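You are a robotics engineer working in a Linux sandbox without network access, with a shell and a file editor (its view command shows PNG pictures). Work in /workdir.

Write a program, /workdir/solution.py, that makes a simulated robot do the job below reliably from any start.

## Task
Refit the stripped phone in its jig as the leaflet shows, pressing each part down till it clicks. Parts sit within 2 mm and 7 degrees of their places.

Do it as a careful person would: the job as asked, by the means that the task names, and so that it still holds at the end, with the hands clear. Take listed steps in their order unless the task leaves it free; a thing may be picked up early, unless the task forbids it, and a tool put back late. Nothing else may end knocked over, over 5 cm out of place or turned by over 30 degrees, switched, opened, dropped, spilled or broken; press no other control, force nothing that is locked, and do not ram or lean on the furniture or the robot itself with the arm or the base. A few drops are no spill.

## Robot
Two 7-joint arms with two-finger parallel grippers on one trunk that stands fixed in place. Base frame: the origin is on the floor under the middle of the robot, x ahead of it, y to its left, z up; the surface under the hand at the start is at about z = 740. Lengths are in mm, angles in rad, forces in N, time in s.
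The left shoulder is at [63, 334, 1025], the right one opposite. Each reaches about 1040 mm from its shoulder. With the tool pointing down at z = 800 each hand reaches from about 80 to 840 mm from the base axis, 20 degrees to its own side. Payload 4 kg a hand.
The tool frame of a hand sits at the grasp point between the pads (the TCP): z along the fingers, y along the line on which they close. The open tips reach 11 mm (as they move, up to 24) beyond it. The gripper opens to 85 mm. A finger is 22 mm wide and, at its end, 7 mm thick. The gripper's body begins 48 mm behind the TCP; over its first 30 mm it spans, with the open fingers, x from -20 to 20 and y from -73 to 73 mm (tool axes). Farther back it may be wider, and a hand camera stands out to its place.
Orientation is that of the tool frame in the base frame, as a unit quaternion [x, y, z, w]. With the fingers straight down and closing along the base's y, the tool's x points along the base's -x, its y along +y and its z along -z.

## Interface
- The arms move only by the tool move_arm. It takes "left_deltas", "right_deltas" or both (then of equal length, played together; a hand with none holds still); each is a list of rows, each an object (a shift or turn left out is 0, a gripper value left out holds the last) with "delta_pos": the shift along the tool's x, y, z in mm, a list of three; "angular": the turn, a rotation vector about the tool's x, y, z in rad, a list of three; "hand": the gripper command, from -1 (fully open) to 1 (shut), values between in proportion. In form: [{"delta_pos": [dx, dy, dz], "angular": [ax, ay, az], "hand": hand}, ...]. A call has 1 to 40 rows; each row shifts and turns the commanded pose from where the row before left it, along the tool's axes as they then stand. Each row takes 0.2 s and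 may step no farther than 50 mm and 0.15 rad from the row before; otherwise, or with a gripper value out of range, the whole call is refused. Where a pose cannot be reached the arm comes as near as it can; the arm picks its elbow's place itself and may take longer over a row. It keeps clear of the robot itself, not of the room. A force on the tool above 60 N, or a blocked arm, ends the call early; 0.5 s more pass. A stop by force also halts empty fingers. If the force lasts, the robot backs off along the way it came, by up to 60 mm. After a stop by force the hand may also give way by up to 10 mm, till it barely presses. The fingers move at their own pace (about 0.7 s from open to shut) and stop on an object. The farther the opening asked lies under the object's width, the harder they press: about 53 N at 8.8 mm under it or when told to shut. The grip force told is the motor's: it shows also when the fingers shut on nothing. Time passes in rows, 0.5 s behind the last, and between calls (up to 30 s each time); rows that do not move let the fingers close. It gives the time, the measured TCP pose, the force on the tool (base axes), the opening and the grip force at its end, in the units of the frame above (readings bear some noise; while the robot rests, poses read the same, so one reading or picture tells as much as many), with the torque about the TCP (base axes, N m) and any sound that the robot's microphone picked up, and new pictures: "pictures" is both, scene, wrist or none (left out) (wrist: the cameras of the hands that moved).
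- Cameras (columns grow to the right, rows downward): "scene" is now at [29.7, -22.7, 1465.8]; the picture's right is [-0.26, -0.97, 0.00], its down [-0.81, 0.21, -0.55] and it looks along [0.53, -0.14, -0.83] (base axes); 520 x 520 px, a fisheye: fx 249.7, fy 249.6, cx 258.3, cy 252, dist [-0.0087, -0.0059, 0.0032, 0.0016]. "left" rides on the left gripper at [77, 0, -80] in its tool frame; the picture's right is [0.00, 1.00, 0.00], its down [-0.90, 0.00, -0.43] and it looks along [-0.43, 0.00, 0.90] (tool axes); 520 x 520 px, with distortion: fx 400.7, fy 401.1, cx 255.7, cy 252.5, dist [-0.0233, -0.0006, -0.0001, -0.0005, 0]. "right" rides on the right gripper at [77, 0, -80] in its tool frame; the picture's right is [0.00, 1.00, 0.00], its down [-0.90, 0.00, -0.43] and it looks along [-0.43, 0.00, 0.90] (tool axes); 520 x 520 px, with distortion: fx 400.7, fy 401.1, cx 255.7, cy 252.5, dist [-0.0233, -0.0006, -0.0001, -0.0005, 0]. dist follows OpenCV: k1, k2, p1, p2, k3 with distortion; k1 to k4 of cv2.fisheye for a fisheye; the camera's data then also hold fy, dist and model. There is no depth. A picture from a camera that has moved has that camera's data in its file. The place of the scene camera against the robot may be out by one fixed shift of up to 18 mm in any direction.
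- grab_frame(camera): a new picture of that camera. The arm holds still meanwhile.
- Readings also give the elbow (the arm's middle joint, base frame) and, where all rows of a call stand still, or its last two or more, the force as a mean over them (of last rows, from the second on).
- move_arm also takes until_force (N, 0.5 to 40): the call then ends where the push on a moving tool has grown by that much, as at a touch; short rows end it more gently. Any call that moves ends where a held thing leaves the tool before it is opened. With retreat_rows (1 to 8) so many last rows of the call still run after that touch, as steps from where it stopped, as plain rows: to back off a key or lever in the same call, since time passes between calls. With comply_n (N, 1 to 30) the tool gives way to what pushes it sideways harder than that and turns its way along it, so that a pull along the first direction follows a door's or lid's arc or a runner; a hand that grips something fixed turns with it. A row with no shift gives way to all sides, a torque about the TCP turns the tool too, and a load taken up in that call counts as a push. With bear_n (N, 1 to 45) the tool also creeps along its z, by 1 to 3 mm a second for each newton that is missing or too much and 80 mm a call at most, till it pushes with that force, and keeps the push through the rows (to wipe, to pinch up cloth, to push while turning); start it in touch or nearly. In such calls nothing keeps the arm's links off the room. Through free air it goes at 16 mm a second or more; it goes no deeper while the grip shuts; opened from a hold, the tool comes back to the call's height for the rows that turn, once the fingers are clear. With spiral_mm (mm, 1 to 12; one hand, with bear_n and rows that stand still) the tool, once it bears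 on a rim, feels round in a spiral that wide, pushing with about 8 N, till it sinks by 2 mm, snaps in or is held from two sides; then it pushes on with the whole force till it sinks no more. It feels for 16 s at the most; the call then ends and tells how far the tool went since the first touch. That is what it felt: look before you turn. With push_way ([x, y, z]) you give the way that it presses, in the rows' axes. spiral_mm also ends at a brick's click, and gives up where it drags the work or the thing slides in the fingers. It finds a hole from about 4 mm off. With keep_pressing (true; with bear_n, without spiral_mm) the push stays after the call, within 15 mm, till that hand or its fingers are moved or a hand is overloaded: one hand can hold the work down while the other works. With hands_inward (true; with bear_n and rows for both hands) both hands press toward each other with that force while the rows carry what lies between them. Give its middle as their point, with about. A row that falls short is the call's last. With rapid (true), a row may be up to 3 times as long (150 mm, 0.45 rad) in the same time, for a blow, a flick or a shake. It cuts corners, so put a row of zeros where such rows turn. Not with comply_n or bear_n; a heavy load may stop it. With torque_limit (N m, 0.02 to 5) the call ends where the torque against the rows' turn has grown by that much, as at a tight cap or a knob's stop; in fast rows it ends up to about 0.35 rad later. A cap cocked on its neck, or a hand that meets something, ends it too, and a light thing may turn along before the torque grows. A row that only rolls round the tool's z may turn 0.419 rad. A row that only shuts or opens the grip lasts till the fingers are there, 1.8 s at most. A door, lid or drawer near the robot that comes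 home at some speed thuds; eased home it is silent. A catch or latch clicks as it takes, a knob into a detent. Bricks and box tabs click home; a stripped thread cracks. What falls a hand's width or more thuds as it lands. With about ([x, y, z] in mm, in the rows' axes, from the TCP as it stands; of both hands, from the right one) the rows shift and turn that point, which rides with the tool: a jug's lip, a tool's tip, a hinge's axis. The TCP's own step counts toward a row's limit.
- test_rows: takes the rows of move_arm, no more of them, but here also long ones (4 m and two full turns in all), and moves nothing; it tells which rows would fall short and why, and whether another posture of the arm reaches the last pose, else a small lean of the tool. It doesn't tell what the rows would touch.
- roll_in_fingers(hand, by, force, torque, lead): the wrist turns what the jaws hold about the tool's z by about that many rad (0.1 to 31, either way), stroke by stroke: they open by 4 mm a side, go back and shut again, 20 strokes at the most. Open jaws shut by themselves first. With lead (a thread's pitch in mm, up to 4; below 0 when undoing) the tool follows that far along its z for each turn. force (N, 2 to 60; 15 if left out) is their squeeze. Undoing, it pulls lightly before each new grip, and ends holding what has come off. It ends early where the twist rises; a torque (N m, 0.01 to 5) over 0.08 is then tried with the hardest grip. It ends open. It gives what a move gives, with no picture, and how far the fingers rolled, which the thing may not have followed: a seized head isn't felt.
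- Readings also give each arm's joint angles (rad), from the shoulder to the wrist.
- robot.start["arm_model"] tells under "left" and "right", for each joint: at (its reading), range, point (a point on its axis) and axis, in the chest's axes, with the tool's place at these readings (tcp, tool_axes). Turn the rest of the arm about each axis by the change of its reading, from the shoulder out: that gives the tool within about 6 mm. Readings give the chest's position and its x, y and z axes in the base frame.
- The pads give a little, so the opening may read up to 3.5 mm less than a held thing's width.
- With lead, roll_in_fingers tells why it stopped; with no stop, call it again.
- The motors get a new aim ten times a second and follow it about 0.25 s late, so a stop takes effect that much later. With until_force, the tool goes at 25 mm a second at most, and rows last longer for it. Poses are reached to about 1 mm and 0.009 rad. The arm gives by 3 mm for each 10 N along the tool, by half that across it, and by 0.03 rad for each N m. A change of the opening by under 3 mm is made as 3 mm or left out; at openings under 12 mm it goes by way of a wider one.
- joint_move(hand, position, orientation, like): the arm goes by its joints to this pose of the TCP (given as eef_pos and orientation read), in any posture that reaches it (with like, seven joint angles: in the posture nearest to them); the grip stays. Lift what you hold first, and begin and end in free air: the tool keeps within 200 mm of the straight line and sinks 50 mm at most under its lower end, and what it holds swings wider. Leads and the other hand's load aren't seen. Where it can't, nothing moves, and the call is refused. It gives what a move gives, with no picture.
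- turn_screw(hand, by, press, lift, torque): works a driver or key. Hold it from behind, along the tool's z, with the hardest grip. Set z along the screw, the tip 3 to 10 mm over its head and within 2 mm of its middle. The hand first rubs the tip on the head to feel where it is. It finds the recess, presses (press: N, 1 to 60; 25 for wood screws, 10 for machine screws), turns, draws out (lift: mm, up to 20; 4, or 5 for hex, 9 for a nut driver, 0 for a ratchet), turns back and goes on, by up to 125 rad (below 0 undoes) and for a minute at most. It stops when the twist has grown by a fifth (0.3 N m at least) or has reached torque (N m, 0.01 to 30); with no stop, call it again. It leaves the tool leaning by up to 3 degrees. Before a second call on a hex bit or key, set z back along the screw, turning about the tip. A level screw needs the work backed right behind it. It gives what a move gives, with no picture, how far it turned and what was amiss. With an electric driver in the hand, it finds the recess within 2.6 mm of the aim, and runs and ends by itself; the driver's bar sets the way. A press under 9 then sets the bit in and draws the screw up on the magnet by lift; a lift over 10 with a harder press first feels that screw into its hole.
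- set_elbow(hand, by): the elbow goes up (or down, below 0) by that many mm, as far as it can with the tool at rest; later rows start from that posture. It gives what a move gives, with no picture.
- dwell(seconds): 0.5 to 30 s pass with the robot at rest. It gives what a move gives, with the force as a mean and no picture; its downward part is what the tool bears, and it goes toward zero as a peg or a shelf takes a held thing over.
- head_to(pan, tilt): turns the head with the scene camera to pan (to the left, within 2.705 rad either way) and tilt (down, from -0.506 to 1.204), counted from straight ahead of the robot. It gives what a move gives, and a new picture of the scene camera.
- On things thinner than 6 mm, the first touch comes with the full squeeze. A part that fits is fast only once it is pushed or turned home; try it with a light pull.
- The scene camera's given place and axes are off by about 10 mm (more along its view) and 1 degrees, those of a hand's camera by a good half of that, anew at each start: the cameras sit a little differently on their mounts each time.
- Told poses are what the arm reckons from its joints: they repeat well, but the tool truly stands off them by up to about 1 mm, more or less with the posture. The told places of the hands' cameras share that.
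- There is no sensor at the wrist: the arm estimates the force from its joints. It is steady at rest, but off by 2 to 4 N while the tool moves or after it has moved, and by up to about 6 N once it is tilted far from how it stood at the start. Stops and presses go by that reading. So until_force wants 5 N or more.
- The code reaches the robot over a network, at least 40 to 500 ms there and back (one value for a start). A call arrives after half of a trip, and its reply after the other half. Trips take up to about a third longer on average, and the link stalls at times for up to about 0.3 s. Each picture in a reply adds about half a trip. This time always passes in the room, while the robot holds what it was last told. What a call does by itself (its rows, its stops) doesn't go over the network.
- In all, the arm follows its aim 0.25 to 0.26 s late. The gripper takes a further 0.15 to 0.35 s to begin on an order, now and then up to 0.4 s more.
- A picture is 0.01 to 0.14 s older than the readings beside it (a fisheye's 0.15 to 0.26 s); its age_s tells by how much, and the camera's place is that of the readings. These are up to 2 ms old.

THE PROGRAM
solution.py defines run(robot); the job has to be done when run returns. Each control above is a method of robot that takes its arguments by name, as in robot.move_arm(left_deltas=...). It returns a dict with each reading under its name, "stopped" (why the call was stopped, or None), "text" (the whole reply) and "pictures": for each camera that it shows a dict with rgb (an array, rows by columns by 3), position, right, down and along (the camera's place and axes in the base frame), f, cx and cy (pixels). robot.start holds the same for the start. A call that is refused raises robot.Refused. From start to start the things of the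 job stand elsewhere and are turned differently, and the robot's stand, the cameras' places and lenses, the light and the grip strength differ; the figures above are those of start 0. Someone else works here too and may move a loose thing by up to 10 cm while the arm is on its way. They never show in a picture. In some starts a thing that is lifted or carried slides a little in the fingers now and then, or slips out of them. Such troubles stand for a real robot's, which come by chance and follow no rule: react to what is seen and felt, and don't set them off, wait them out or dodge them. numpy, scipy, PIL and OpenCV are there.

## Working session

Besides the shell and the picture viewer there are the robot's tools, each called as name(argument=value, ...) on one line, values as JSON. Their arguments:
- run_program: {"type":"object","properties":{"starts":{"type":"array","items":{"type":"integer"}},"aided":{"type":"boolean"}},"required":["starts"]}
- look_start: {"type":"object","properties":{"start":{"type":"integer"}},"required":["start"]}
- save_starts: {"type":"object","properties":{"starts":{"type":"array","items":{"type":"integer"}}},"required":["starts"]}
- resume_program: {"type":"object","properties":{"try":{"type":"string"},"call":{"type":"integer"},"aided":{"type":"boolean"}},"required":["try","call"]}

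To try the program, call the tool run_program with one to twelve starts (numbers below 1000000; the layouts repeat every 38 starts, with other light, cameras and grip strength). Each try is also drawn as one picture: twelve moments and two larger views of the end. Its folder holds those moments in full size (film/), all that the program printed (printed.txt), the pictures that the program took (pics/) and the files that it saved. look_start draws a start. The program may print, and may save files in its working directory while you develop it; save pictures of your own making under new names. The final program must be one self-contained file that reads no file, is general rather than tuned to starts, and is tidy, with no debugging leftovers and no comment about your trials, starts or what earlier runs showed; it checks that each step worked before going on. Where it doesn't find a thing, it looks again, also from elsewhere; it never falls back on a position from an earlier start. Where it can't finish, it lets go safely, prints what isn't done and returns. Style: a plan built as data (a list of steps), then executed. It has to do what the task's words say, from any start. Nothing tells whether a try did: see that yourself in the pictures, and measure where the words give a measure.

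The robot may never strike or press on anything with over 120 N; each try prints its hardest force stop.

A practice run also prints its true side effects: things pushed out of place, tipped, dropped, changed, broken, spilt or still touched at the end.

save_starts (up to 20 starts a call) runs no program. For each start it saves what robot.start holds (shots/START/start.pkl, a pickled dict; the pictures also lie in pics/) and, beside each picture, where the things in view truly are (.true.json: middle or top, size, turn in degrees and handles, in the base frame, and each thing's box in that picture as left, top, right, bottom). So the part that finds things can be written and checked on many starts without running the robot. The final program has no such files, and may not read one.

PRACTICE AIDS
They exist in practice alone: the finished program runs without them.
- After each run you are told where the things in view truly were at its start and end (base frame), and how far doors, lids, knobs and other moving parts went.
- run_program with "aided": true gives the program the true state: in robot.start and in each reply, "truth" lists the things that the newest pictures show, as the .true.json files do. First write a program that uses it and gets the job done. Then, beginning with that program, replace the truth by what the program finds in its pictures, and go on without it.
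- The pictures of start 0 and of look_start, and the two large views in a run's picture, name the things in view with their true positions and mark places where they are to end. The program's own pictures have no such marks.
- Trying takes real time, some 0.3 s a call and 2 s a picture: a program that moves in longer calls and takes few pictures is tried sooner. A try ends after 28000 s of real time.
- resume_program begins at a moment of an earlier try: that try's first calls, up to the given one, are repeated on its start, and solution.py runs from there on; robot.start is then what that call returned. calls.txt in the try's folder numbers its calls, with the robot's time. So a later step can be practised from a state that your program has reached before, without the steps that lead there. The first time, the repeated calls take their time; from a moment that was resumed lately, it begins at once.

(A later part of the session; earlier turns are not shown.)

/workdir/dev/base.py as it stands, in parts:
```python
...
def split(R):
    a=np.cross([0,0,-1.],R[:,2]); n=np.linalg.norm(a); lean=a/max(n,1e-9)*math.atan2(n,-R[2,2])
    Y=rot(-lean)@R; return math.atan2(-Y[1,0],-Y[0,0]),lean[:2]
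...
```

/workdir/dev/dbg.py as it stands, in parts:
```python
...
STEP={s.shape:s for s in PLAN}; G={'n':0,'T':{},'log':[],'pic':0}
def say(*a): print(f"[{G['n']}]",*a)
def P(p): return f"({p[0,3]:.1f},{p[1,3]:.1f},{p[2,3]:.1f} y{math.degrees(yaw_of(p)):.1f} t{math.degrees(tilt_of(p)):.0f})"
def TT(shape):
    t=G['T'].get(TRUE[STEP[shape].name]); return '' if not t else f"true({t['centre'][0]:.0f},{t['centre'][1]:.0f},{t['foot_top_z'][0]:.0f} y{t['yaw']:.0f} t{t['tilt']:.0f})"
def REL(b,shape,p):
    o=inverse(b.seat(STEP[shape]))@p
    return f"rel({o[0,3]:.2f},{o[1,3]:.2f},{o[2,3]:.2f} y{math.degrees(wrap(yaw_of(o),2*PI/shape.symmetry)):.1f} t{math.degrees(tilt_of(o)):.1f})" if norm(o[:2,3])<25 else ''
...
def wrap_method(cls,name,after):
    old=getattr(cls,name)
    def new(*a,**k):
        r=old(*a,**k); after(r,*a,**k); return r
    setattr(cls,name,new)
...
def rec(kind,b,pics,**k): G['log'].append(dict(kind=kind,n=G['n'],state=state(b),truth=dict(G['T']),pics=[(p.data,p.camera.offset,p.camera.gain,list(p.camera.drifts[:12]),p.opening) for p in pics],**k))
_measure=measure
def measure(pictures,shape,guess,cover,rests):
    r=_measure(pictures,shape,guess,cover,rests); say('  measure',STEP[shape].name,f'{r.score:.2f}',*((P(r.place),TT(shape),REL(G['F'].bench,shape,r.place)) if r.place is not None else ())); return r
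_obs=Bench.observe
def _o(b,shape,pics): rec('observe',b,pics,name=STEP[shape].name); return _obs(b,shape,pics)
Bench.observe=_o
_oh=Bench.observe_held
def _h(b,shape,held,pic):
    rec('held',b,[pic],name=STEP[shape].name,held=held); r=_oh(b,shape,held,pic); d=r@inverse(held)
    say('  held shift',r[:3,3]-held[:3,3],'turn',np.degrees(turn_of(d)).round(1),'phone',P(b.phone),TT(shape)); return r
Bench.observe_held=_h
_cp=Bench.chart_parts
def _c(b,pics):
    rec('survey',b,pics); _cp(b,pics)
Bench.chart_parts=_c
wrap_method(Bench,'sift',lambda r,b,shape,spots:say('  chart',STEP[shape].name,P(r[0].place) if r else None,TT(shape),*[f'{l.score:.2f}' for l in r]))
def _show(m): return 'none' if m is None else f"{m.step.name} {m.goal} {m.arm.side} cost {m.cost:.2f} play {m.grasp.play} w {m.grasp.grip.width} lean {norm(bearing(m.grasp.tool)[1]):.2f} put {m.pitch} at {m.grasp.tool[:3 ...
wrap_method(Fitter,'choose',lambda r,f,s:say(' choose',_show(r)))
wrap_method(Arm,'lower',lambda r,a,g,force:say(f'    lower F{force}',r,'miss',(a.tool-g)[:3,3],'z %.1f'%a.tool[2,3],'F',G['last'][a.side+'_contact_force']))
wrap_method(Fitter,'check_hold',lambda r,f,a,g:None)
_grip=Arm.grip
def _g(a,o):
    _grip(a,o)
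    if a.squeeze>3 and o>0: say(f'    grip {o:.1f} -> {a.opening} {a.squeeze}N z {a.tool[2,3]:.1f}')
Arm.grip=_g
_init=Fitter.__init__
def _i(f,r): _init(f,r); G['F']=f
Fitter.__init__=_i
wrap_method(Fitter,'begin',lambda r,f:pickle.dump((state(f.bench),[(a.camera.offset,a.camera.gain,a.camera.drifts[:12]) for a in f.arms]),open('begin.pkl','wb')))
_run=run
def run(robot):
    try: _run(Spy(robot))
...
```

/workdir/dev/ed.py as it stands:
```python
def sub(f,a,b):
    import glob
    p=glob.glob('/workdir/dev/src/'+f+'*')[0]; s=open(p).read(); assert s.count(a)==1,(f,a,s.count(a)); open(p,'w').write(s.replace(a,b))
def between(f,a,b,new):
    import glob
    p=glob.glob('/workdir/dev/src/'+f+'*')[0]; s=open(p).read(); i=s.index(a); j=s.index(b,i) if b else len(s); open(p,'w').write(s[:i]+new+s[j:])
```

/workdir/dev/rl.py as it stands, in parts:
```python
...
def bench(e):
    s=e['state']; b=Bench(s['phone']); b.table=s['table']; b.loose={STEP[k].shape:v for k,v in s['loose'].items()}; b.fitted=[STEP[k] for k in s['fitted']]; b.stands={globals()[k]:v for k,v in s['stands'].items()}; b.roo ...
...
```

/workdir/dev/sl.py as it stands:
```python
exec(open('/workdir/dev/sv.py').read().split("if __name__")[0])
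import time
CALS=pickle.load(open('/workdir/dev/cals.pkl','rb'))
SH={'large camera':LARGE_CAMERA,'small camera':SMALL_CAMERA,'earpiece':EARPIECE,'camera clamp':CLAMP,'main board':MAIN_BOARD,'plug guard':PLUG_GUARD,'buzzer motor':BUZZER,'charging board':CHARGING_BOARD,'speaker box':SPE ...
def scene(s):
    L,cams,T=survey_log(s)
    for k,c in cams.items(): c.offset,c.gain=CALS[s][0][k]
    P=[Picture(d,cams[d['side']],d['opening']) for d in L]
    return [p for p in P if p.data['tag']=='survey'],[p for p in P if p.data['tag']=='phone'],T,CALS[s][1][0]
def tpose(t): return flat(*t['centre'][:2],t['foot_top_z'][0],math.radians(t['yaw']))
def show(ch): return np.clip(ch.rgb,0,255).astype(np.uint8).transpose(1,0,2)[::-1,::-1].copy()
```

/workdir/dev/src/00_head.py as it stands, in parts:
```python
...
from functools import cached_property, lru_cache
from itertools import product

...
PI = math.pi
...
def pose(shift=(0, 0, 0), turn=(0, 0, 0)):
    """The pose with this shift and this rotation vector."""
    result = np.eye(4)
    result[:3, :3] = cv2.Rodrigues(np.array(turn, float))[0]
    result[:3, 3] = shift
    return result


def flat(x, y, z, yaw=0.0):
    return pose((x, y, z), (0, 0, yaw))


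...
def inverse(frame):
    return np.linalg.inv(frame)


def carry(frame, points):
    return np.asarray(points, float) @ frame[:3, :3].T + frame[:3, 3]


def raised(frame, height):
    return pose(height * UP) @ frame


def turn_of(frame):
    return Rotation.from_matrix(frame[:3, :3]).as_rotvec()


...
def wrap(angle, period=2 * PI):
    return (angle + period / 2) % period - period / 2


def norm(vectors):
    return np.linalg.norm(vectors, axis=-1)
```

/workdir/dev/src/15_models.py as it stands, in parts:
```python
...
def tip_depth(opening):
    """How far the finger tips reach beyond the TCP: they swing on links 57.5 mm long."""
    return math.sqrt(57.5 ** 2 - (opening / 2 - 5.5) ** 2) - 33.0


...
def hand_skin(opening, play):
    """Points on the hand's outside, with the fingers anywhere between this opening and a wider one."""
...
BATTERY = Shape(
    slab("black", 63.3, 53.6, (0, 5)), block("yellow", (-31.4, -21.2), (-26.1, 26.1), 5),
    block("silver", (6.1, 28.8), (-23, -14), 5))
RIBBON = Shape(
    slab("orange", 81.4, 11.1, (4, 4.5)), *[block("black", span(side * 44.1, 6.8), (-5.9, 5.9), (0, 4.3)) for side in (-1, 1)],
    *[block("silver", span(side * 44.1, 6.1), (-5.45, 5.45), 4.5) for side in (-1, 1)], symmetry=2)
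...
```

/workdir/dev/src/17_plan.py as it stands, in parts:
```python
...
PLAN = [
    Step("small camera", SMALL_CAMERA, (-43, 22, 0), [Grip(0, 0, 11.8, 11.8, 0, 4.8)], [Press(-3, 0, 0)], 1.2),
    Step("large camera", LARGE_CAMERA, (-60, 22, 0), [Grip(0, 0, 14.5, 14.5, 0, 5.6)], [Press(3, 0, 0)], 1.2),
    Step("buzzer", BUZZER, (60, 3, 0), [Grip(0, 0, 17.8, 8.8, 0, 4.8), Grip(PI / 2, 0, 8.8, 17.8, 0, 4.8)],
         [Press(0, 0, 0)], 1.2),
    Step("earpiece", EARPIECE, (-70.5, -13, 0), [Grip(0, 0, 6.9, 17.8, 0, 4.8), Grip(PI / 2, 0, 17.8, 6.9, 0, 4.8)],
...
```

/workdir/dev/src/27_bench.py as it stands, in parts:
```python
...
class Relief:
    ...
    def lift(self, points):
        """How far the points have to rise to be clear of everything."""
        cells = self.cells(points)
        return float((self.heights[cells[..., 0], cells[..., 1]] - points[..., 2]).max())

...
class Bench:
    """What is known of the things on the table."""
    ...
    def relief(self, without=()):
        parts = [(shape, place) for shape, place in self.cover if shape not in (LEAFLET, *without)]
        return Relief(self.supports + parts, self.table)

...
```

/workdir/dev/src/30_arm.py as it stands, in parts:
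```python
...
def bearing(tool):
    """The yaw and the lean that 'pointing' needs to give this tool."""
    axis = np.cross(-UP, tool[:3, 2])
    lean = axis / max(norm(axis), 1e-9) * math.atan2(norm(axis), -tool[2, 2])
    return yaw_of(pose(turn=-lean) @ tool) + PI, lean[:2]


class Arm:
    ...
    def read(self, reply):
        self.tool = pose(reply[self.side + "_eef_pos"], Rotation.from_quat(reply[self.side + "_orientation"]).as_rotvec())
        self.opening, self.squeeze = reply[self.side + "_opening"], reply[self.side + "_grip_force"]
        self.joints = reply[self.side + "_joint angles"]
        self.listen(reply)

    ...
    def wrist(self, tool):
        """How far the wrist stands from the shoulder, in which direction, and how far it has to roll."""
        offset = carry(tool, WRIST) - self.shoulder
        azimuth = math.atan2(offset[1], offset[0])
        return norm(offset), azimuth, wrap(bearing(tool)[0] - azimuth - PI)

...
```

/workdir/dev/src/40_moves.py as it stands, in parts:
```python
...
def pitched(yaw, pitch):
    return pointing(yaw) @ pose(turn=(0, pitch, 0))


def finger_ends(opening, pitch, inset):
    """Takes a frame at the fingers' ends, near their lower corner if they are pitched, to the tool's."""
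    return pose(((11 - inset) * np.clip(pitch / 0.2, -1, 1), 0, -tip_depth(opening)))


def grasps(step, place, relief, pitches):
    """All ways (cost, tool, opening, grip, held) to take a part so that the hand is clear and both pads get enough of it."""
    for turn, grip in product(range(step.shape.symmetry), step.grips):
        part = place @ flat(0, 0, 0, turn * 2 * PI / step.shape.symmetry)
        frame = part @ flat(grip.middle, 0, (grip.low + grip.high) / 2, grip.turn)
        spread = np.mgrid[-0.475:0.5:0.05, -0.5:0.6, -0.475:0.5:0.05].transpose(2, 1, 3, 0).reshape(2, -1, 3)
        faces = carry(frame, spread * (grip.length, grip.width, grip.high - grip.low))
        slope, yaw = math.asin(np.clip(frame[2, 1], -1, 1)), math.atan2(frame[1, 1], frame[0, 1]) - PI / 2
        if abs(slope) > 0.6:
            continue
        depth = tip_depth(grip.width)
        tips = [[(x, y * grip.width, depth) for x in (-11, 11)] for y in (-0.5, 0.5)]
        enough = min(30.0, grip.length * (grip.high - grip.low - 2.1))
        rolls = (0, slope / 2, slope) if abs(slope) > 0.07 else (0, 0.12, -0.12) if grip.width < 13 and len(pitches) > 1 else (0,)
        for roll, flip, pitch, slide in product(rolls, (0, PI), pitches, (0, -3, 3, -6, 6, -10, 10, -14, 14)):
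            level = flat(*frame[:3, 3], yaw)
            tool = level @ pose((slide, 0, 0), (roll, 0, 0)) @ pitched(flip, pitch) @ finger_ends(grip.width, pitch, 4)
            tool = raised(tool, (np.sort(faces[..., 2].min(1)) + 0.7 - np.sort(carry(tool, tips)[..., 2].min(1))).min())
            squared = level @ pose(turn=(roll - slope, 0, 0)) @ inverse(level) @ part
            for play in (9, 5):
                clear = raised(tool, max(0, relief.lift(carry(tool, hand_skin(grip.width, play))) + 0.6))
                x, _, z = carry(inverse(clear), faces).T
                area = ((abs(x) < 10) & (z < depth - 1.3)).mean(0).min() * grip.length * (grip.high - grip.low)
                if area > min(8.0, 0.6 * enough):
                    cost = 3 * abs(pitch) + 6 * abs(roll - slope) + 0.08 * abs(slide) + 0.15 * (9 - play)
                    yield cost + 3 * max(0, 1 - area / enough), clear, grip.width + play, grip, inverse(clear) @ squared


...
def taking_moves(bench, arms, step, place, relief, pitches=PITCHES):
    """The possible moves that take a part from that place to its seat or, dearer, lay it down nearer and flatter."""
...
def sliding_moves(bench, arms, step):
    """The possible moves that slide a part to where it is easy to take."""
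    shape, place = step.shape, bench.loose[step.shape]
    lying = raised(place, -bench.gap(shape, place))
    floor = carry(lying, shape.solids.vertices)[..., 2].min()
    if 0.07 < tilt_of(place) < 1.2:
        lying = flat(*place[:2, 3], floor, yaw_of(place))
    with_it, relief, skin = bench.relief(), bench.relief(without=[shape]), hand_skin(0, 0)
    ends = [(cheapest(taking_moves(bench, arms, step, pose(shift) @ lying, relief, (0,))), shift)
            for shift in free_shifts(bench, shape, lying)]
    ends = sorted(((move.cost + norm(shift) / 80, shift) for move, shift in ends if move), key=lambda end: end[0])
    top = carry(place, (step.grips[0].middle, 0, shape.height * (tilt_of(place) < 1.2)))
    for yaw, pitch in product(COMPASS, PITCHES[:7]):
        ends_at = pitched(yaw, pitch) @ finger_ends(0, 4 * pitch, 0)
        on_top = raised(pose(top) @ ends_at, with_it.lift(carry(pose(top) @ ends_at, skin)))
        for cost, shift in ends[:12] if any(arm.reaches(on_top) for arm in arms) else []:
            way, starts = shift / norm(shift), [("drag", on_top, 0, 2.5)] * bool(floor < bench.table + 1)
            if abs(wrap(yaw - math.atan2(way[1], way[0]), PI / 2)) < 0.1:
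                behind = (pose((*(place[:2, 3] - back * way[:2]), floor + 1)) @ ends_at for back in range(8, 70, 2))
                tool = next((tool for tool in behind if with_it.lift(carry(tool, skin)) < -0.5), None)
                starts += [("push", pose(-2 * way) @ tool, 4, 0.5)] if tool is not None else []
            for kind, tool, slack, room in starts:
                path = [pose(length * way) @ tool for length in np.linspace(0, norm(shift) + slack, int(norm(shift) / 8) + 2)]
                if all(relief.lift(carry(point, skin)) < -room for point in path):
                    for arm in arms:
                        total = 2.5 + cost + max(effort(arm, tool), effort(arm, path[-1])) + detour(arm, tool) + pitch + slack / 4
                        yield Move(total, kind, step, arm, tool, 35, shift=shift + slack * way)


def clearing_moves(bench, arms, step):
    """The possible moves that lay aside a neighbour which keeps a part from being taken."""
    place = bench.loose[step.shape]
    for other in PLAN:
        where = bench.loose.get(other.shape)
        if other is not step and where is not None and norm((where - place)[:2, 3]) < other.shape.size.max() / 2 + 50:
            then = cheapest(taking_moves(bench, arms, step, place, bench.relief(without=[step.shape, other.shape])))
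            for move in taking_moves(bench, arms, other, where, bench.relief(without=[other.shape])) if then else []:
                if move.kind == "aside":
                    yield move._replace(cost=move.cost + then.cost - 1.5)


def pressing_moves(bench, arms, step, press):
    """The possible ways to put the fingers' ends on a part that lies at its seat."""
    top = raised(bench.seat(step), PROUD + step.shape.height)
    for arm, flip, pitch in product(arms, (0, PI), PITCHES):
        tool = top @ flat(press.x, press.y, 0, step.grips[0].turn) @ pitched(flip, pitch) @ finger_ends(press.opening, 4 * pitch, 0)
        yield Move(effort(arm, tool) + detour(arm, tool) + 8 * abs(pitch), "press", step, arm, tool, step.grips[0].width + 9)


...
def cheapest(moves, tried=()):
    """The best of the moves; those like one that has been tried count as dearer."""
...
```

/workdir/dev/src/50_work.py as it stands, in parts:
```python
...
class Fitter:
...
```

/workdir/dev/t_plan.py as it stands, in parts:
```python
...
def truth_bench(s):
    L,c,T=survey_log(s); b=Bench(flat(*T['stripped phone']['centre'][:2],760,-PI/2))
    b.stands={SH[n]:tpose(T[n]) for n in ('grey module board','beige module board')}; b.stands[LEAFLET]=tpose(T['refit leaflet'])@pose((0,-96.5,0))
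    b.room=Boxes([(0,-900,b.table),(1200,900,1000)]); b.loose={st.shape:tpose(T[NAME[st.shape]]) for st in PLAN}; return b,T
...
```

```bash
cd /workdir; cat dev/t_plan.py; cat dev/tmp.py; cat dev/ed.py; cat dev/rl.py; cat dev/pl.sh; cat dev/build.sh
```

```text
exec(open('/workdir/dev/sl.py').read())
NAME={v:k for k,v in SH.items()}
class FakeRobot:
    start={'chest position':[0,0,1024.7],'text':''}
    for k in ('left','right'): start.update({k+'_eef_pos':[400,330 if k=='left' else -330,970],k+'_orientation':[1,0,0,0],k+'_opening':85,k+'_grip_force':0,k+'_joint angles':[0,0,.4,0,0,0,0]})
def truth_bench(s):
    L,c,T=survey_log(s); b=Bench(flat(*T['stripped phone']['centre'][:2],760,-PI/2))
    b.stands={SH[n]:tpose(T[n]) for n in ('grey module board','beige module board')}; b.stands[LEAFLET]=tpose(T['refit leaflet'])@pose((0,-96.5,0))
    b.room=Boxes([(0,-900,b.table),(1200,900,1000)]); b.loose={st.shape:tpose(T[NAME[st.shape]]) for st in PLAN}; return b,T
def work(s):
    b,T=truth_bench(s); f=Fitter(FakeRobot); f.bench=b; o=[]; t0=time.time()
    for st in PLAN:
        if T[NAME[st.shape]]['tilt']<3:
            m=f.choose(st)
            if m is None: o.append(f'{st.name}: NONE')
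            elif m.kind!='seat' or m.cost>3.5: o.append(f'{st.name[:8]}: {m.step.name if m.step is not st else ""} {m.kind} {m.arm.side[0]} {m.cost:.1f} lean {norm(bearing(m.tool)[1]):.2f} '+(f'p{m.opening-m.grip.width:.0f}' if m.grip else '' if m.shift is None else str(m.shift[:2].round())))
        if cheapest(pressing_moves(b,f.arms,st,st.presses[0])) is None: o.append(st.name+' NOPRESS')
        del b.loose[st.shape]; b.fitted.append(st)
    return f'{s} {time.time()-t0:.0f}s '+' | '.join(o)
if __name__=='__main__':
    from multiprocessing import Pool
    cv2.setNumThreads(1)
    for l in Pool(2).imap(work,[int(a) for a in sys.argv[1:]] or range(38)): print(l)
exec(open('/workdir/dev/t_plan.py').read().split('def work')[0])
def setup(s,n):
    b,T=truth_bench(s); st=[x for x in PLAN if n in x.name][0]
    for x in PLAN[:PLAN.index(st)]: del b.loose[x.shape]; b.fitted.append(x)
    f=Fitter(FakeRobot); f.bench=b; return b,st,f

b,st,f=setup(21,'ribbon'); p=b.loose[st.shape]
for c,t,o,g,h in sorted(grasps(st,p,b.relief(without=[st.shape]),PITCHES),key=lambda x:f.arms[0].wrist(x[1])[0])[:60:6]: print(round(c,1),np.round(f.arms[0].wrist(t),2),f.arms[0].reaches(t),f.arms[0].reaches(raised(t,35)),bearing(t)[1].round(2))
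b,st,f=setup(0,'charg'); p=b.loose[st.shape]; rel=b.relief(without=[st.shape]); wi=b.relief(); skin=hand_skin(0,0)
for sh in free_shifts(b,st.shape,p):
    way=sh/norm(sh); print(sh[:2].round(),end=': ')
    for k in range(4):
        e=pitched(math.atan2(way[1],way[0])+k*PI/2,0)@finger_ends(0,0,0)
        print([round(wi.lift(carry(pose((*(p[:2,3]-back*way[:2]),746))@e,skin))) for back in range(20,50,4)],[round(rel.lift(carry(pose((*(p[:2,3]+back*way[:2]),746))@e,skin))) for back in range(-30,30,10)],end=' ') if k<2 else 0
    print()
def sub(f,a,b):
    import glob
    p=glob.glob('/workdir/dev/src/'+f+'*')[0]; s=open(p).read(); assert s.count(a)==1,(f,a,s.count(a)); open(p,'w').write(s.replace(a,b))
def between(f,a,b,new):
    import glob
    p=glob.glob('/workdir/dev/src/'+f+'*')[0]; s=open(p).read(); i=s.index(a); j=s.index(b,i) if b else len(s); open(p,'w').write(s[:i]+new+s[j:])
exec(open('/workdir/dev/lib.py').read())
import time,os
STEP={s.name:s for s in PLAN}
TRUE={'small camera':'small camera','large camera':'large camera','buzzer':'buzzer motor','earpiece':'earpiece','main board':'main board','camera clamp':'camera clamp','speaker':'speaker box','charging board':'charging board','battery':'flat battery pack','ribbon':'ribbon link','plug guard':'plug guard'}
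def runlog(r): return pickle.load(open(glob.glob(f'/workdir/runs/{int(r):03d}_*/log.pkl' if str(r).isdigit() else f'/workdir/runs/{r}/log.pkl')[0],'rb'))
def pics(e):
    out=[];cams={}
    for d,o,g,dr,op in e['pics']:
        c=Camera(); c.offset,c.gain,c.drifts=o,g,dr; out.append(Picture(d,c,op))
    return out
def bench(e):
    s=e['state']; b=Bench(s['phone']); b.table=s['table']; b.loose={STEP[k].shape:v for k,v in s['loose'].items()}; b.fitted=[STEP[k] for k in s['fitted']]; b.stands={globals()[k]:v for k,v in s['stands'].items()}; b.room=Boxes([(0,-900,b.table),(1200,900,1000)]); b.leads={st.shape:[] for st in PLAN}; return b
def tpose(t): return flat(*t['centre'][:2],t['foot_top_z'][0],math.radians(t['yaw']))
def P(p): return f"({p[0,3]:.1f},{p[1,3]:.1f},{p[2,3]:.1f} y{math.degrees(yaw_of(p)):.1f} t{math.degrees(tilt_of(p)):.0f})"
def label(im,t): im=im.copy(); cv2.putText(im,t,(2,12),0,.45,(255,255,0)); return im
def show(ch): return np.clip(ch.rgb,0,255).astype(np.uint8).transpose(1,0,2)[::-1,::-1].copy()
#!/bin/bash
# pl.sh dir [pattern to drop]
grep -v "^END\|${2:-XXXX}" /workdir/runs/$1*/printed.txt | sed 's/^[^:]*printed.txt://; s/  */ /g' | cut -c1-165 | uniq
#!/bin/bash
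# build.sh [extra files]: concatenates the sources into solution.py
cd /workdir; python3 - "$@" <<'P'
import glob,sys
parts=[open(f).read().rstrip('\n') for f in sorted(glob.glob('dev/src/*.py'))+sys.argv[1:]]
open('solution.py','w').write('\n\n\n'.join(p.lstrip('\n') for p in parts)+'\n')
P
python3 -c "import ast;ast.parse(open('/workdir/solution.py').read())"; wc -l solution.py
```

```bash
cd /workdir; cat /tmp/surv.txt | tail -n +14; pkill -f t_surv.py; python3 dev/tmp.py; python3 dev/v_map.py 21:ribbon 0:charg 2>&1 | tail -3; cat dev/v_map.py
```

```text
17 75s boards 0.5 0.2 leaflet [2. 2.]
   buzzer t29 ranks [1]: 0.61@622(498.3,231.7,754.4 y-32.2 t180) 0.40@570(540.3,194.4,752.5 y141.1 t90)
1.7 [739.81   0.24   1.56] False False [0.19 0.04]
2.2 [740.09   0.23   1.56] False False [-0.1  -0.02]
1.3 [740.15   0.24  -1.59] False False [-0.1  -0.02]
1.9 [740.2    0.25   1.55] False False [-0.1  -0.02]
0.4 [740.3    0.2   -1.55] False False [ 0. -0.]
0.1 [740.37   0.2    1.6 ] False False [ 0. -0.]
0.6 [740.55   0.19  -1.54] False False [ 0. -0.]
1.7 [740.85   0.28   1.52] False False [-0.19 -0.04]
1.3 [741.09   0.28   1.52] False False [0.1  0.02]
1.1 [741.26   0.28  -1.63] False False [0.1  0.02]
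[-13. -48.]: [10, 10, 10, 10, 10, 10, 10, 10] [10, 10, 10, 6, 7, 7] [10, 10, 10, 10, 10, 10, 10, 10] [10, 10, 10, -1, -1, -1] 
[-19. -72.]: [10, 10, 10, 10, 10, 10, 10, 10] [10, 10, 10, 6, 7, 7] [10, 10, 10, 10, 10, 10, 10, 10] [10, 10, 10, -1, -1, -1] 
[ -0. -50.]: [6, 10, 10, 10, 10, 10, 10, 10] [10, 6, 6, 6, -1, -1] [10, 10, 10, 10, 10, 10, 10, 10] [10, 10, 10, -1, -1, -1] 
[ -0. -75.]: [6, 10, 10, 10, 10, 10, 10, 10] [10, 6, 6, 6, -1, -1] [10, 10, 10, 10, 10, 10, 10, 10] [10, 10, 10, -1, -1, -1] 
exec(open('/workdir/dev/t_plan.py').read().split('def work')[0])
def draw(b,c,half=110,S=1.5):
    n=int(2*half*S); im=np.zeros((n,n,3),np.uint8); im[:]=(60,100,80)
    bx=[(box,piece.colour) for sh,pl in b.supports+b.cover for box,piece in zip(carry(pl,sh.solids.vertices),[p for p in sh.pieces if p.solid])]
    for box,col in sorted(bx,key=lambda x:x[0][:,2].max()):
        px=cv2.convexHull(np.int32(np.c_[half-(box[:,1]-c[1]),half-(box[:,0]-c[0])]*S)); cv2.fillConvexPoly(im,px,COLOURS[col][0]); cv2.polylines(im,[px],True,(0,0,0))
    return im
if __name__=='__main__':
    ims=[]
    for a in sys.argv[1:]:
        s,n=a.split(':'); b,T=truth_bench(int(s)); st=[x for x in PLAN if n in x.name][0]
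        for x in PLAN[:PLAN.index(st)]: del b.loose[x.shape]; b.fitted.append(x)
        p=b.loose[st.shape]; im=draw(b,p[:2,3],85,1.5); cv2.putText(im,f'{s} {n} {p[:3,3].round()}',(2,12),0,.42,(255,255,0)); ims.append(im)
    mont(ims,5,'/tmp/a.png')
```

View /tmp/a.png

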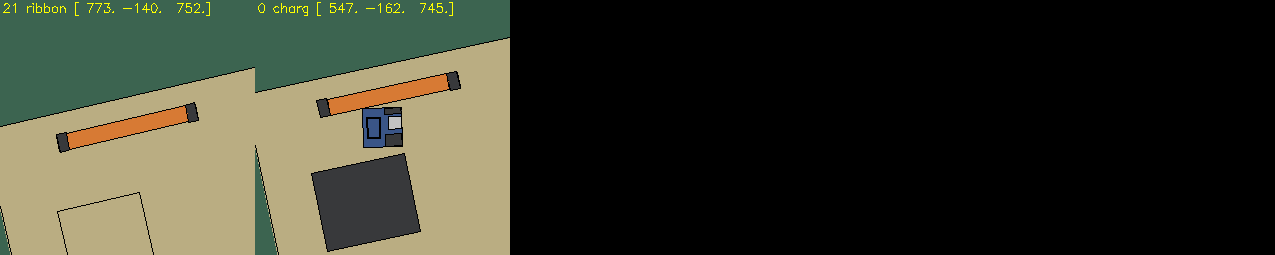

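```bash
cd /workdir; cat > dev/tmp.py <<'E'
exec(open('/workdir/dev/t_plan.py').read().split('def work')[0])
def setup(s,n):
    b,T=truth_bench(s); st=[x for x in PLAN if n in x.name][0]
    for x in PLAN[:PLAN.index(st)]: del b.loose[x.shape]; b.fitted.append(x)
    f=Fitter(FakeRobot); f.bench=b; return b,st,f
b,st,f=setup(21,'ribbon'); p=b.loose[st.shape]; relief=b.relief(without=[st.shape])
grip=st.grips[0]
for turn in (0,1):
  part=p@flat(0,0,0,turn*PI)
  frame = part @ flat(grip.middle, 0, (grip.low + grip.high) / 2, grip.turn)
  spread = np.mgrid[-0.475:0.5:0.05, -0.5:0.6, -0.475:0.5:0.05].transpose(2, 1, 3, 0).reshape(2, -1, 3)
  faces = carry(frame, spread * (grip.length, grip.width, grip.high - grip.low))
  yaw=math.atan2(frame[1, 1], frame[0, 1]) - PI / 2
  depth = tip_depth(grip.width)
  tips = [[(x, y * grip.width, depth) for x in (-11, 11)] for y in (-0.5, 0.5)]
  for roll in (0,.06,-.06,.12,-.12):
    level = flat(*frame[:3, 3], yaw)
    tool = level @ pose((0, 0, 0), (roll, 0, 0)) @ pitched(0, 0) @ finger_ends(grip.width, 0, 4)
    tool = raised(tool, (np.sort(faces[..., 2].min(1)) + 0.7 - np.sort(carry(tool, tips)[..., 2].min(1))).min())
    for play in (9,5):
        l=relief.lift(carry(tool, hand_skin(grip.width, play))); clear = raised(tool, max(0, l + 0.6))
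        x, _, z = carry(inverse(clear), faces).T
        print(turn,roll,play,round(l,2),((abs(x) < 10) & (z < depth - 1.3)).mean(0)* grip.length * (grip.high - grip.low),f.arms[0].wrist(clear)[0].round(),f.arms[0].wrist(raised(clear,35))[0].round())
E
python3 dev/tmp.py
```

```text
0 0 9 -0.81 [14.96 14.96] 743.0 747.0
0 0 5 -0.81 [14.96 14.96] 743.0 747.0
0 0.06 9 -0.1 [16.46 11.97] 723.0 727.0
0 0.06 5 -0.1 [16.46 11.97] 723.0 727.0
0 -0.06 9 -0.1 [11.97 16.46] 763.0 767.0
0 -0.06 5 -0.1 [11.97 16.46] 763.0 767.0
0 0.12 9 0.6 [16.46  7.48] 703.0 707.0
0 0.12 5 0.6 [16.46  7.48] 703.0 707.0
0 -0.12 9 0.6 [ 7.48 16.46] 783.0 786.0
0 -0.12 5 0.6 [ 7.48 16.46] 783.0 786.0
1 0 9 -0.81 [14.96 14.96] 740.0 744.0
1 0 5 -0.81 [14.96 14.96] 740.0 744.0
1 0.06 9 -0.1 [16.46 11.97] 760.0 764.0
1 0.06 5 -0.1 [16.46 11.97] 760.0 764.0
1 -0.06 9 -0.1 [11.97 16.46] 720.0 724.0
1 -0.06 5 -0.1 [11.97 16.46] 720.0 724.0
1 0.12 9 0.6 [16.46  7.48] 780.0 784.0
1 0.12 5 0.6 [16.46  7.48] 780.0 784.0
1 -0.12 9 0.6 [ 7.48 16.46] 700.0 704.0
1 -0.12 5 0.6 [ 7.48 16.46] 700.0 704.0
```

```bash
cd /workdir; cat > /tmp/e.py <<'E'
exec(open('/workdir/dev/ed.py').read())
sub('40','(0, 0.12, -0.12) if grip.width','(0, 0.07, -0.07) if grip.width')
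between('40','def clearing_moves','def pressing_moves','''def clearing_moves(bench, arms, step):
    """The possible moves that lay aside a neighbour which, alone or with a second one, keeps a part from being taken."""
    place = bench.loose[step.shape]
    near = [other for other in PLAN if other is not step and other.shape in bench.loose
            and norm((bench.loose[other.shape] - place)[:2, 3]) < other.shape.size.max() / 2 + 50]
    for group in [*combinations(near, 1), *combinations(near, 2)]:
        then = cheapest(taking_moves(bench, arms, step, place, bench.relief(without=[one.shape for one in (step, *group)])))
        for other in group if then else []:
            for move in taking_moves(bench, arms, other, bench.loose[other.shape], bench.relief(without=[other.shape])):
                if move.kind == "aside":
                    yield move._replace(cost=move.cost + then.cost + 4 * len(group) - 5.5)


''')
sub('00','import product','import combinations, product')
E
python3 /tmp/e.py; dev/build.sh; time python3 dev/t_plan.py
```

```text
1626 solution.py
0 14s charging:  look r 0.7 lean 0.00 
1 10s small ca:  seat l 4.1 lean 0.00 p5
2 10s 
3 14s plug gua:  drag l 7.6 lean 0.50 [-97.  26.]
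4 13s plug gua:  seat l 5.4 lean 0.50 p9
5 13s main boa:  drag l 6.4 lean 0.35 [-50.   0.]
6 13s charging: ribbon aside r 6.5 lean 0.00 p9
7 13s charging:  drag r 8.4 lean 0.50 [-100.    0.]
8 11s 
9 10s buzzer:  seat r 3.8 lean 0.20 p9
10 10s 
11 12s 
12 15s main boa:  seat l 4.9 lean 0.10 p5
13 22s earpiece:  drag l 7.7 lean 0.50 [-130.    0.] | charging: ribbon aside r 8.3 lean 0.00 p9
14 14s plug gua:  drag l 6.5 lean 0.65 [-48.  13.]
15 22s small ca:  aside l 5.4 lean 0.00 p9 | large ca:  seat r 4.9 lean 0.35 p9 | earpiece:  seat r 5.4 lean 0.35 p5 | camera c:  aside l 5.3 lean 0.00 p9 | plug gua:  seat r 4.8 lean 0.35 p9
16 9s 
17 8s charging:  seat r 3.8 lean 0.00 p9
18 9s 
19 15s plug gua:  seat r 4.1 lean 0.35 p9
20 22s small ca:  seat l 5.1 lean 0.35 p9 | main boa:  drag l 6.8 lean 0.50 [-100.    0.]
21 11s battery:  seat r 3.5 lean 0.10 p9 | ribbon:  aside r 7.1 lean 0.07 p9
22 13s charging:  drag l 7.6 lean 0.20 [-13.   7.]
23 8s 
24 9s 
25 9s 
26 12s charging:  drag r 9.7 lean 0.65 [-113. -113.]
27 8s 
28 9s 
29 8s 
30 17s small ca:  seat r 5.1 lean 0.20 p9 | main boa:  drag l 8.6 lean 0.65 [-130.    0.]
31 19s small ca:  seat l 4.6 lean 0.20 p9 | buzzer: ribbon aside r 6.1 lean 0.00 p9
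32 14s small ca:  seat l 5.1 lean 0.35 p9 | main boa:  drag l 7.7 lean 0.50 [-126.   34.]
33 8s 
34 8s 
35 8s 
36 9s 
37 8s 
real	3m51.958s
user	7m23.960s
sys	0m1.737s
```

```bash
cd /workdir; cat > /tmp/e.py <<'E'
exec(open('/workdir/dev/ed.py').read())
sub('40','''            if abs(wrap(yaw - math.atan2(way[1], way[0]), PI / 2)) < 0.1:
                behind = (pose((*(place[:2, 3] - back * way[:2]), floor + 1)) @ ends_at for back in range(8, 70, 2))
                tool = next((tool for tool in behind if with_it.lift(carry(tool, skin)) < -0.5), None)
                starts += [("push", pose(-2 * way) @ tool, 4, 0.5)] if tool is not None else []
''','''            heading = math.atan2(way[1], way[0])
            for side in (0, -4, 4) if abs(wrap(yaw - heading, PI / 2)) < 0.1 else []:
                behind = (pose(carry(flat(*place[:2, 3], floor + 1, heading), (-back, side, 0))) @ ends_at for back in range(8, 70, 2))
                tool = next((tool for tool in behind if with_it.lift(carry(tool, skin)) < -0.5), None)
                starts += [("push", pose(-2 * way) @ tool, 4, 0.5)] if tool is not None else []
''')
E
python3 /tmp/e.py; dev/build.sh; time python3 dev/t_plan.py 0 8
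cat > dev/tmp.py <<'E'
exec(open('/workdir/dev/t_plan.py').read().split('def work')[0])
def setup(s,n):
    b,T=truth_bench(s); st=[x for x in PLAN if n in x.name][0]
    for x in PLAN[:PLAN.index(st)]: del b.loose[x.shape]; b.fitted.append(x)
    f=Fitter(FakeRobot); f.bench=b; return b,st,f
b,st,f=setup(0,'charg'); p=b.loose[st.shape]
def sh(m): return None if m is None else (m.kind,round(m.cost,1),m.tool[:3,3].round(),m.shift)
for rem in ([],[RIBBON],[BATTERY],[RIBBON,BATTERY]):
    b,st,f=setup(0,'charg')
    for r in rem: del b.loose[r]
    print(sh(cheapest(taking_moves(b,f.arms,st,p,b.relief(without=[st.shape])))),sh(cheapest(sliding_moves(b,f.arms,st))))
E
python3 dev/tmp.py
```

```text
1627 solution.py
0 11s charging:  push r 7.1 lean 0.00 [ -0. -79.]
8 8s 
None ('push', np.float64(7.1), array([ 543., -138.,  770.]), array([ -0., -79.,   0.]))
None ('push', np.float64(7.0), array([ 537., -135.,  771.]), array([ 24.04, -24.04,   0.  ]))
None ('push', np.float64(7.1), array([ 543., -138.,  770.]), array([ -0., -79.,   0.]))
None ('push', np.float64(6.5), array([ 543., -138.,  770.]), array([ -0., -19.,   0.]))
real	0m10.938s
user	0m19.094s
sys	0m0.187s
```

```bash
cd /workdir; python3 - <<'E'
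s=open('dev/dbg.py').read()
i=s.index('_measure=measure'); j=s.index("wrap_method(Arm,'lower'")
new='''_measure=measure
def measure(pictures,shape,guess,cover,doubt):
    r=_measure(pictures,shape,guess,cover,doubt)
    if G.get('close'): say('  measure',STEP[shape].name,f'{r.score:.2f}',*((P(r.place),TT(shape),REL(G['F'].bench,shape,r.place)) if r.place is not None else ()))
    return r
_obs=Bench.observe
def _o(b,shape,pics):
    rec('observe',b,pics,name=STEP[shape].name); G['close']=1
    try: return _obs(b,shape,pics)
    finally: G['close']=0
Bench.observe=_o
_oh=Bench.observe_held
def _h(b,shape,held,pic):
    rec('held',b,[pic],name=STEP[shape].name,held=held); R=_oh(b,shape,held,pic); r=R.place; d=r@inverse(held)
    say(f'  held {R.score:.2f} shift',r[:3,3]-held[:3,3],'turn',np.degrees(turn_of(d)).round(1),'phone',P(b.phone),TT(shape)); return R
Bench.observe_held=_h
_cp=Bench.chart_parts
def _c(b,pics,shapes,screens=()):
    rec('survey',b,pics,shapes=[STEP[s].name for s in shapes],screens=len(screens)); say('survey',len(pics),'pictures'); _cp(b,pics,shapes,screens)
Bench.chart_parts=_c
_nl=Bench.next_lead
def _n(b,shape):
    L=list(b.leads[shape]); _nl(b,shape); say('  lead',STEP[shape].name,P(L[0].place) if L else None,TT(shape),*[f'{l.score:.2f}' for l in L])
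Bench.next_lead=_n
def _show(m): return 'none' if m is None else f"{m.step.name} {m.kind} {m.arm.side} cost {m.cost:.2f} open {m.opening:.0f}"+(f" w {m.grip.width} put {m.pitch}" if m.grip else '')+(f" by {m.shift[:2].round()}" if m.shift is not None else '')+f" lean {norm(bearing(m.tool)[1]):.2f} at {m.tool[:3,3].round(1)} yaw {wrap(bearing(m.tool)[0]):.2f}"
wrap_method(Fitter,'choose',lambda r,f,s:say(' choose',_show(r)))
_make=Fitter.make
def _m(f,m): say('MAKE',m.step.name,m.kind); _make(f,m); say('  after',TT(m.step.shape),P(f.bench.loose[m.step.shape]) if m.step.shape in f.bench.loose else '')
Fitter.make=_m
wrap_method(Arm,'bear',lambda r,a,force:say(f'    bear F{force}','z %.1f'%a.tool[2,3],'F',G['last'][a.side+'_contact_force']))
'''
s=s[:i]+new+s[j:]
s=s.replace("wrap_method(Fitter,'check_hold',lambda r,f,a,g:None)\n","")
open('dev/dbg.py','w').write(s)
E
dev/build.sh dev/dbg.py
cat /tmp/mon.txt | tail -2; ps aux | grep -v grep | grep -i "mon\|free" | head -3
```

```text
1702 solution.py
06:27:29 0 420 3564 1.99
06:27:59 0 414 3570 1.57
root         6  0.0  0.0      0     0 ?        I<   Dec27   0:00 [kworker/R-kvfree_rcu_reclaim]
root        38  0.0  0.0      0     0 ?        I<   Dec27   0:00 [kworker/R-bpf_arena_free]
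root     19888  0.2  0.0      0     0 ?        I    04:44   0:16 [kdamond.0]
```

run_program(starts=[114,118,129,137,127,116], aided=true)

```text
start 114: the program ran to its end; ended at 1564 s after 748 calls; force stops 0; side effects: none; picture: runs/029_start114/film.png
truly, at the start (base frame, mm): large camera middle [640.0, 230.0, 755.0], turned -65.0 degrees; small camera middle [591.0, 257.0, 748.0], turned -170.0 degrees; earpiece middle [480.0, 76.0, 742.0], turned 31.0 degrees; camera clamp middle [542.0, 300.0, 755.0], turned -65.0 degrees; main board middle [621.0, 344.0, 747.0], turned -11.0 degrees; plug guard middle [524.0, -41.0, 743.0], turned -156.0 degrees; buzzer motor middle [501.0, 38.0, 742.0], turned 1.0 degrees; charging board middle [547.0, -162.0, 747.0], turned -88.0 degrees; speaker box middle [445.0, -259.0, 755.0], turned -78.0 degrees; flat battery pack middle [497.0, -151.0, 754.0], turned -78.0 degrees; ribbon link middle [569.0, -166.0, 754.0], turned -78.0 degrees; grey module board middle [565.0, 262.0, 746.0], turned -65.0 degrees; beige module board middle [486.0, -184.0, 746.0], turned -78.0 degrees; stripped phone middle [626.0, 45.0, 762.0], turned -90.0 degrees
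truly, at the end (base frame, mm): large camera middle [648.0, 105.0, 764.0], turned -90.0 degrees; small camera middle [648.0, 88.0, 763.0], turned 180.0 degrees; earpiece middle [613.0, 116.0, 763.0], turned 90.0 degrees; camera clamp middle [648.0, 97.0, 765.0], turned -90.0 degrees; main board middle [611.0, 90.0, 762.0], turned -90.0 degrees; buzzer motor middle [629.0, -15.0, 763.0], turned 89.0 degrees; charging board middle [607.0, -15.0, 762.0], turned -91.0 degrees; speaker box middle [647.0, -15.0, 763.0], turned -90.0 degrees; flat battery pack middle [626.0, 36.0, 763.0], turned -90.0 degrees; ribbon link middle [607.0, 35.0, 764.0], turned -90.0 degrees; beige module board middle [486.0, -184.0, 746.0], turned -78.0 degrees; grey module board middle [565.0, 262.0, 746.0], turned -65.0 degrees; stripped phone middle [626.0, 45.0, 762.0], turned -90.0 degrees

start 118: the program ran to its end; ended at 1115 s after 604 calls; force stops 0; side effects: none; picture: runs/029_start118/film.png
truly, at the start (base frame, mm): large camera middle [704.0, 279.0, 755.0], turned -84.0 degrees; small camera middle [763.0, 78.0, 743.0], turned -178.0 degrees; earpiece middle [594.0, 51.0, 742.0], turned 130.0 degrees; camera clamp middle [633.0, 377.0, 755.0], turned -84.0 degrees; main board middle [535.0, -38.0, 742.0], turned -142.0 degrees; plug guard middle [889.0, 329.0, 743.0], turned -155.0 degrees; buzzer motor middle [724.0, 188.0, 742.0], turned -56.0 degrees; charging board middle [599.0, -131.0, 747.0], turned 129.0 degrees; speaker box middle [570.0, -307.0, 755.0], turned -73.0 degrees; flat battery pack middle [613.0, -195.0, 754.0], turned -73.0 degrees; ribbon link middle [685.0, -205.0, 754.0], turned -73.0 degrees; beige module board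 middle [604.0, -229.0, 746.0], turned -73.0 degrees; stripped phone middle [676.0, 45.0, 762.0], turned -90.0 degrees; grey module board middle [643.0, 333.0, 746.0], turned -84.0 degrees
truly, at the end (base frame, mm): main board middle [661.0, 90.0, 762.0], turned -90.0 degrees; buzzer motor middle [679.0, -19.0, 766.0], turned 34.0 degrees; charging board middle [661.0, -14.0, 766.0], turned -87.0 degrees; speaker box middle [697.0, -15.0, 763.0], turned -89.0 degrees; flat battery pack middle [613.0, -195.0, 754.0], turned -73.0 degrees; ribbon link middle [685.0, -205.0, 754.0], turned -73.0 degrees; beige module board middle [604.0, -229.0, 746.0], turned -73.0 degrees; grey module board middle [643.0, 333.0, 746.0], turned -84.0 degrees; stripped phone middle [676.0, 45.0, 762.0], turned -90.0 degrees

start 129: the program ran to its end; ended at 1663 s after 815 calls; force stops 0; side effects: none; picture: runs/029_start129/film.png
truly, at the start (base frame, mm): large camera middle [693.0, 120.0, 755.0], turned -92.0 degrees; small camera middle [720.0, 209.0, 748.0], turned 43.0 degrees; camera clamp middle [637.0, 227.0, 755.0], turned -92.0 degrees; main board middle [732.0, 254.0, 746.0], turned 67.0 degrees; plug guard middle [792.0, 13.0, 743.0], turned 5.0 degrees; buzzer motor middle [658.0, -463.0, 747.0], turned -98.0 degrees; charging board middle [610.0, -383.0, 747.0], turned -71.0 degrees; speaker box middle [630.0, -433.0, 755.0], turned -100.0 degrees; flat battery pack middle [718.0, -351.0, 754.0], turned -100.0 degrees; ribbon link middle [779.0, -392.0, 754.0], turned -100.0 degrees; grey module board middle [640.0, 182.0, 746.0], turned -92.0 degrees; beige module board middle [695.0, -378.0, 746.0], turned -100.0 degrees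; stripped phone middle [726.0, -105.0, 762.0], turned -90.0 degrees
truly, at the end (base frame, mm): large camera middle [748.0, -45.0, 764.0], turned -93.0 degrees; small camera middle [748.0, -62.0, 763.0], turned -2.0 degrees; earpiece middle [713.0, -34.0, 763.0], turned 90.0 degrees; camera clamp middle [748.0, -52.0, 765.0], turned -90.0 degrees; main board middle [711.0, -59.0, 762.0], turned -90.0 degrees; plug guard middle [707.0, -71.0, 764.0], turned -91.0 degrees; buzzer motor middle [729.0, -165.0, 763.0], turned -90.0 degrees; charging board middle [707.0, -165.0, 762.0], turned -91.0 degrees; speaker box middle [747.0, -165.0, 763.0], turned -90.0 degrees; flat battery pack middle [726.0, -114.0, 763.0], turned -90.0 degrees; ribbon link middle [707.0, -115.0, 764.0], turned -90.0 degrees; grey module board middle [640.0, 182.0, 746.0], turned -92.0 degrees; beige module board middle [696.0, -379.0, 746.0], turned -100.0 degrees; stripped phone middle [726.0, -105.0, 762.0], turned -90.0 degrees

start 137: the program ran to its end; ended at 820 s after 252 calls; force stops 0; side effects: none; picture: runs/029_start137/film.png
truly, at the start (base frame, mm): large camera middle [686.0, 172.0, 755.0], turned -89.0 degrees; earpiece middle [436.0, 259.0, 742.0], turned -46.0 degrees; camera clamp middle [624.0, 276.0, 755.0], turned -89.0 degrees; main board middle [539.0, 410.0, 742.0], turned -10.0 degrees; plug guard middle [509.0, 207.0, 743.0], turned -115.0 degrees; buzzer motor middle [738.0, -195.0, 742.0], turned -113.0 degrees; charging board middle [616.0, -304.0, 747.0], turned -133.0 degrees; speaker box middle [531.0, -296.0, 755.0], turned -105.0 degrees; flat battery pack middle [626.0, -222.0, 754.0], turned -105.0 degrees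; ribbon link middle [683.0, -268.0, 754.0], turned -105.0 degrees; grey module board middle [630.0, 231.0, 746.0], turned -89.0 degrees; beige module board middle [601.0, -247.0, 746.0], turned -105.0 degrees; stripped phone middle [626.0, -5.0, 762.0], turned -90.0 degrees
truly, at the end (base frame, mm): large camera middle [648.0, 56.0, 764.0], turned -91.0 degrees; small camera middle [648.0, 39.0, 763.0], turned 0.0 degrees; main board middle [539.0, 410.0, 742.0], turned -10.0 degrees; speaker box middle [531.0, -296.0, 755.0], turned -105.0 degrees; flat battery pack middle [626.0, -222.0, 754.0], turned -105.0 degrees; ribbon link middle [683.0, -268.0, 754.0], turned -105.0 degrees; beige module board middle [601.0, -247.0, 746.0], turned -105.0 degrees; grey module board middle [630.0, 231.0, 746.0], turned -89.0 degrees; stripped phone middle [626.0, -5.0, 762.0], turned -90.0 degrees

start 127: the program ran to its end; ended at 1752 s after 761 calls; force stops 0; side effects: none; picture: runs/029_start127/film.png
truly, at the start (base frame, mm): large camera middle [748.0, 136.0, 755.0], turned -102.0 degrees; small camera middle [594.0, 425.0, 743.0], turned -27.0 degrees; earpiece middle [898.0, 316.0, 742.0], turned -51.0 degrees; camera clamp middle [710.0, 251.0, 755.0], turned -102.0 degrees; main board middle [553.0, 112.0, 742.0], turned 126.0 degrees; buzzer motor middle [661.0, -284.0, 747.0], turned -25.0 degrees; charging board middle [667.0, -236.0, 747.0], turned 136.0 degrees; speaker box middle [543.0, -331.0, 755.0], turned -83.0 degrees; flat battery pack middle [604.0, -229.0, 754.0], turned -83.0 degrees; ribbon link middle [674.0, -251.0, 754.0], turned -83.0 degrees; beige module board middle [590.0, -260.0, 746.0],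 turned -83.0 degrees; grey module board middle [706.0, 206.0, 746.0], turned -102.0 degrees; stripped phone middle [676.0, -5.0, 762.0], turned -90.0 degrees
truly, at the end (base frame, mm):

start 116: the program ran to its end; ended at 1362 s after 703 calls; force stops 0; side effects: none; picture: runs/029_start116/film.png
truly, at the start (base frame, mm): large camera middle [661.0, 225.0, 755.0], turned -92.0 degrees; small camera middle [566.0, 284.0, 748.0], turned 72.0 degrees; earpiece middle [670.0, 287.0, 754.0], turned 76.0 degrees; camera clamp middle [605.0, 332.0, 755.0], turned -92.0 degrees; main board middle [428.0, 146.0, 742.0], turned 104.0 degrees; plug guard middle [615.0, 152.0, 743.0], turned -100.0 degrees; buzzer motor middle [743.0, -106.0, 742.0], turned 73.0 degrees; charging board middle [385.0, -181.0, 742.0], turned -33.0 degrees; speaker box middle [471.0, -270.0, 755.0], turned -123.0 degrees; flat battery pack middle [584.0, -230.0, 754.0], turned -123.0 degrees; ribbon link middle [624.0, -291.0, 754.0], turned -123.0 degrees; grey module board middle [608.0, 287.0, 746.0], turned -92.0 degrees; beige module board middle [552.0, -245.0, 746.0], turned -123.0 degrees; stripped phone middle [626.0, -5.0, 762.0], turned -90.0 degrees
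truly, at the end (base frame, mm): large camera middle [648.0, 55.0, 764.0], turned -90.0 degrees; small camera middle [648.0, 38.0, 763.0], turned 90.0 degrees; earpiece middle [613.0, 66.0, 763.0], turned 88.0 degrees; camera clamp middle [648.0, 47.0, 765.0], turned -90.0 degrees; main board middle [611.0, 41.0, 762.0], turned -90.0 degrees; plug guard middle [607.0, 29.0, 764.0], turned -91.0 degrees; buzzer motor middle [629.0, -65.0, 763.0], turned 89.0 degrees; charging board middle [607.0, -65.0, 763.0], turned -91.0 degrees; flat battery pack middle [626.0, -14.0, 763.0], turned -90.0 degrees; ribbon link middle [607.0, -15.0, 764.0], turned -90.0 degrees; beige module board middle [552.0, -245.0, 746.0], turned -123.0 degrees; grey module board middle [608.0, 287.0, 746.0], turned -92.0 degrees; stripped phone middle [626.0, -5.0, 762.0], turned -90.0 degrees
```

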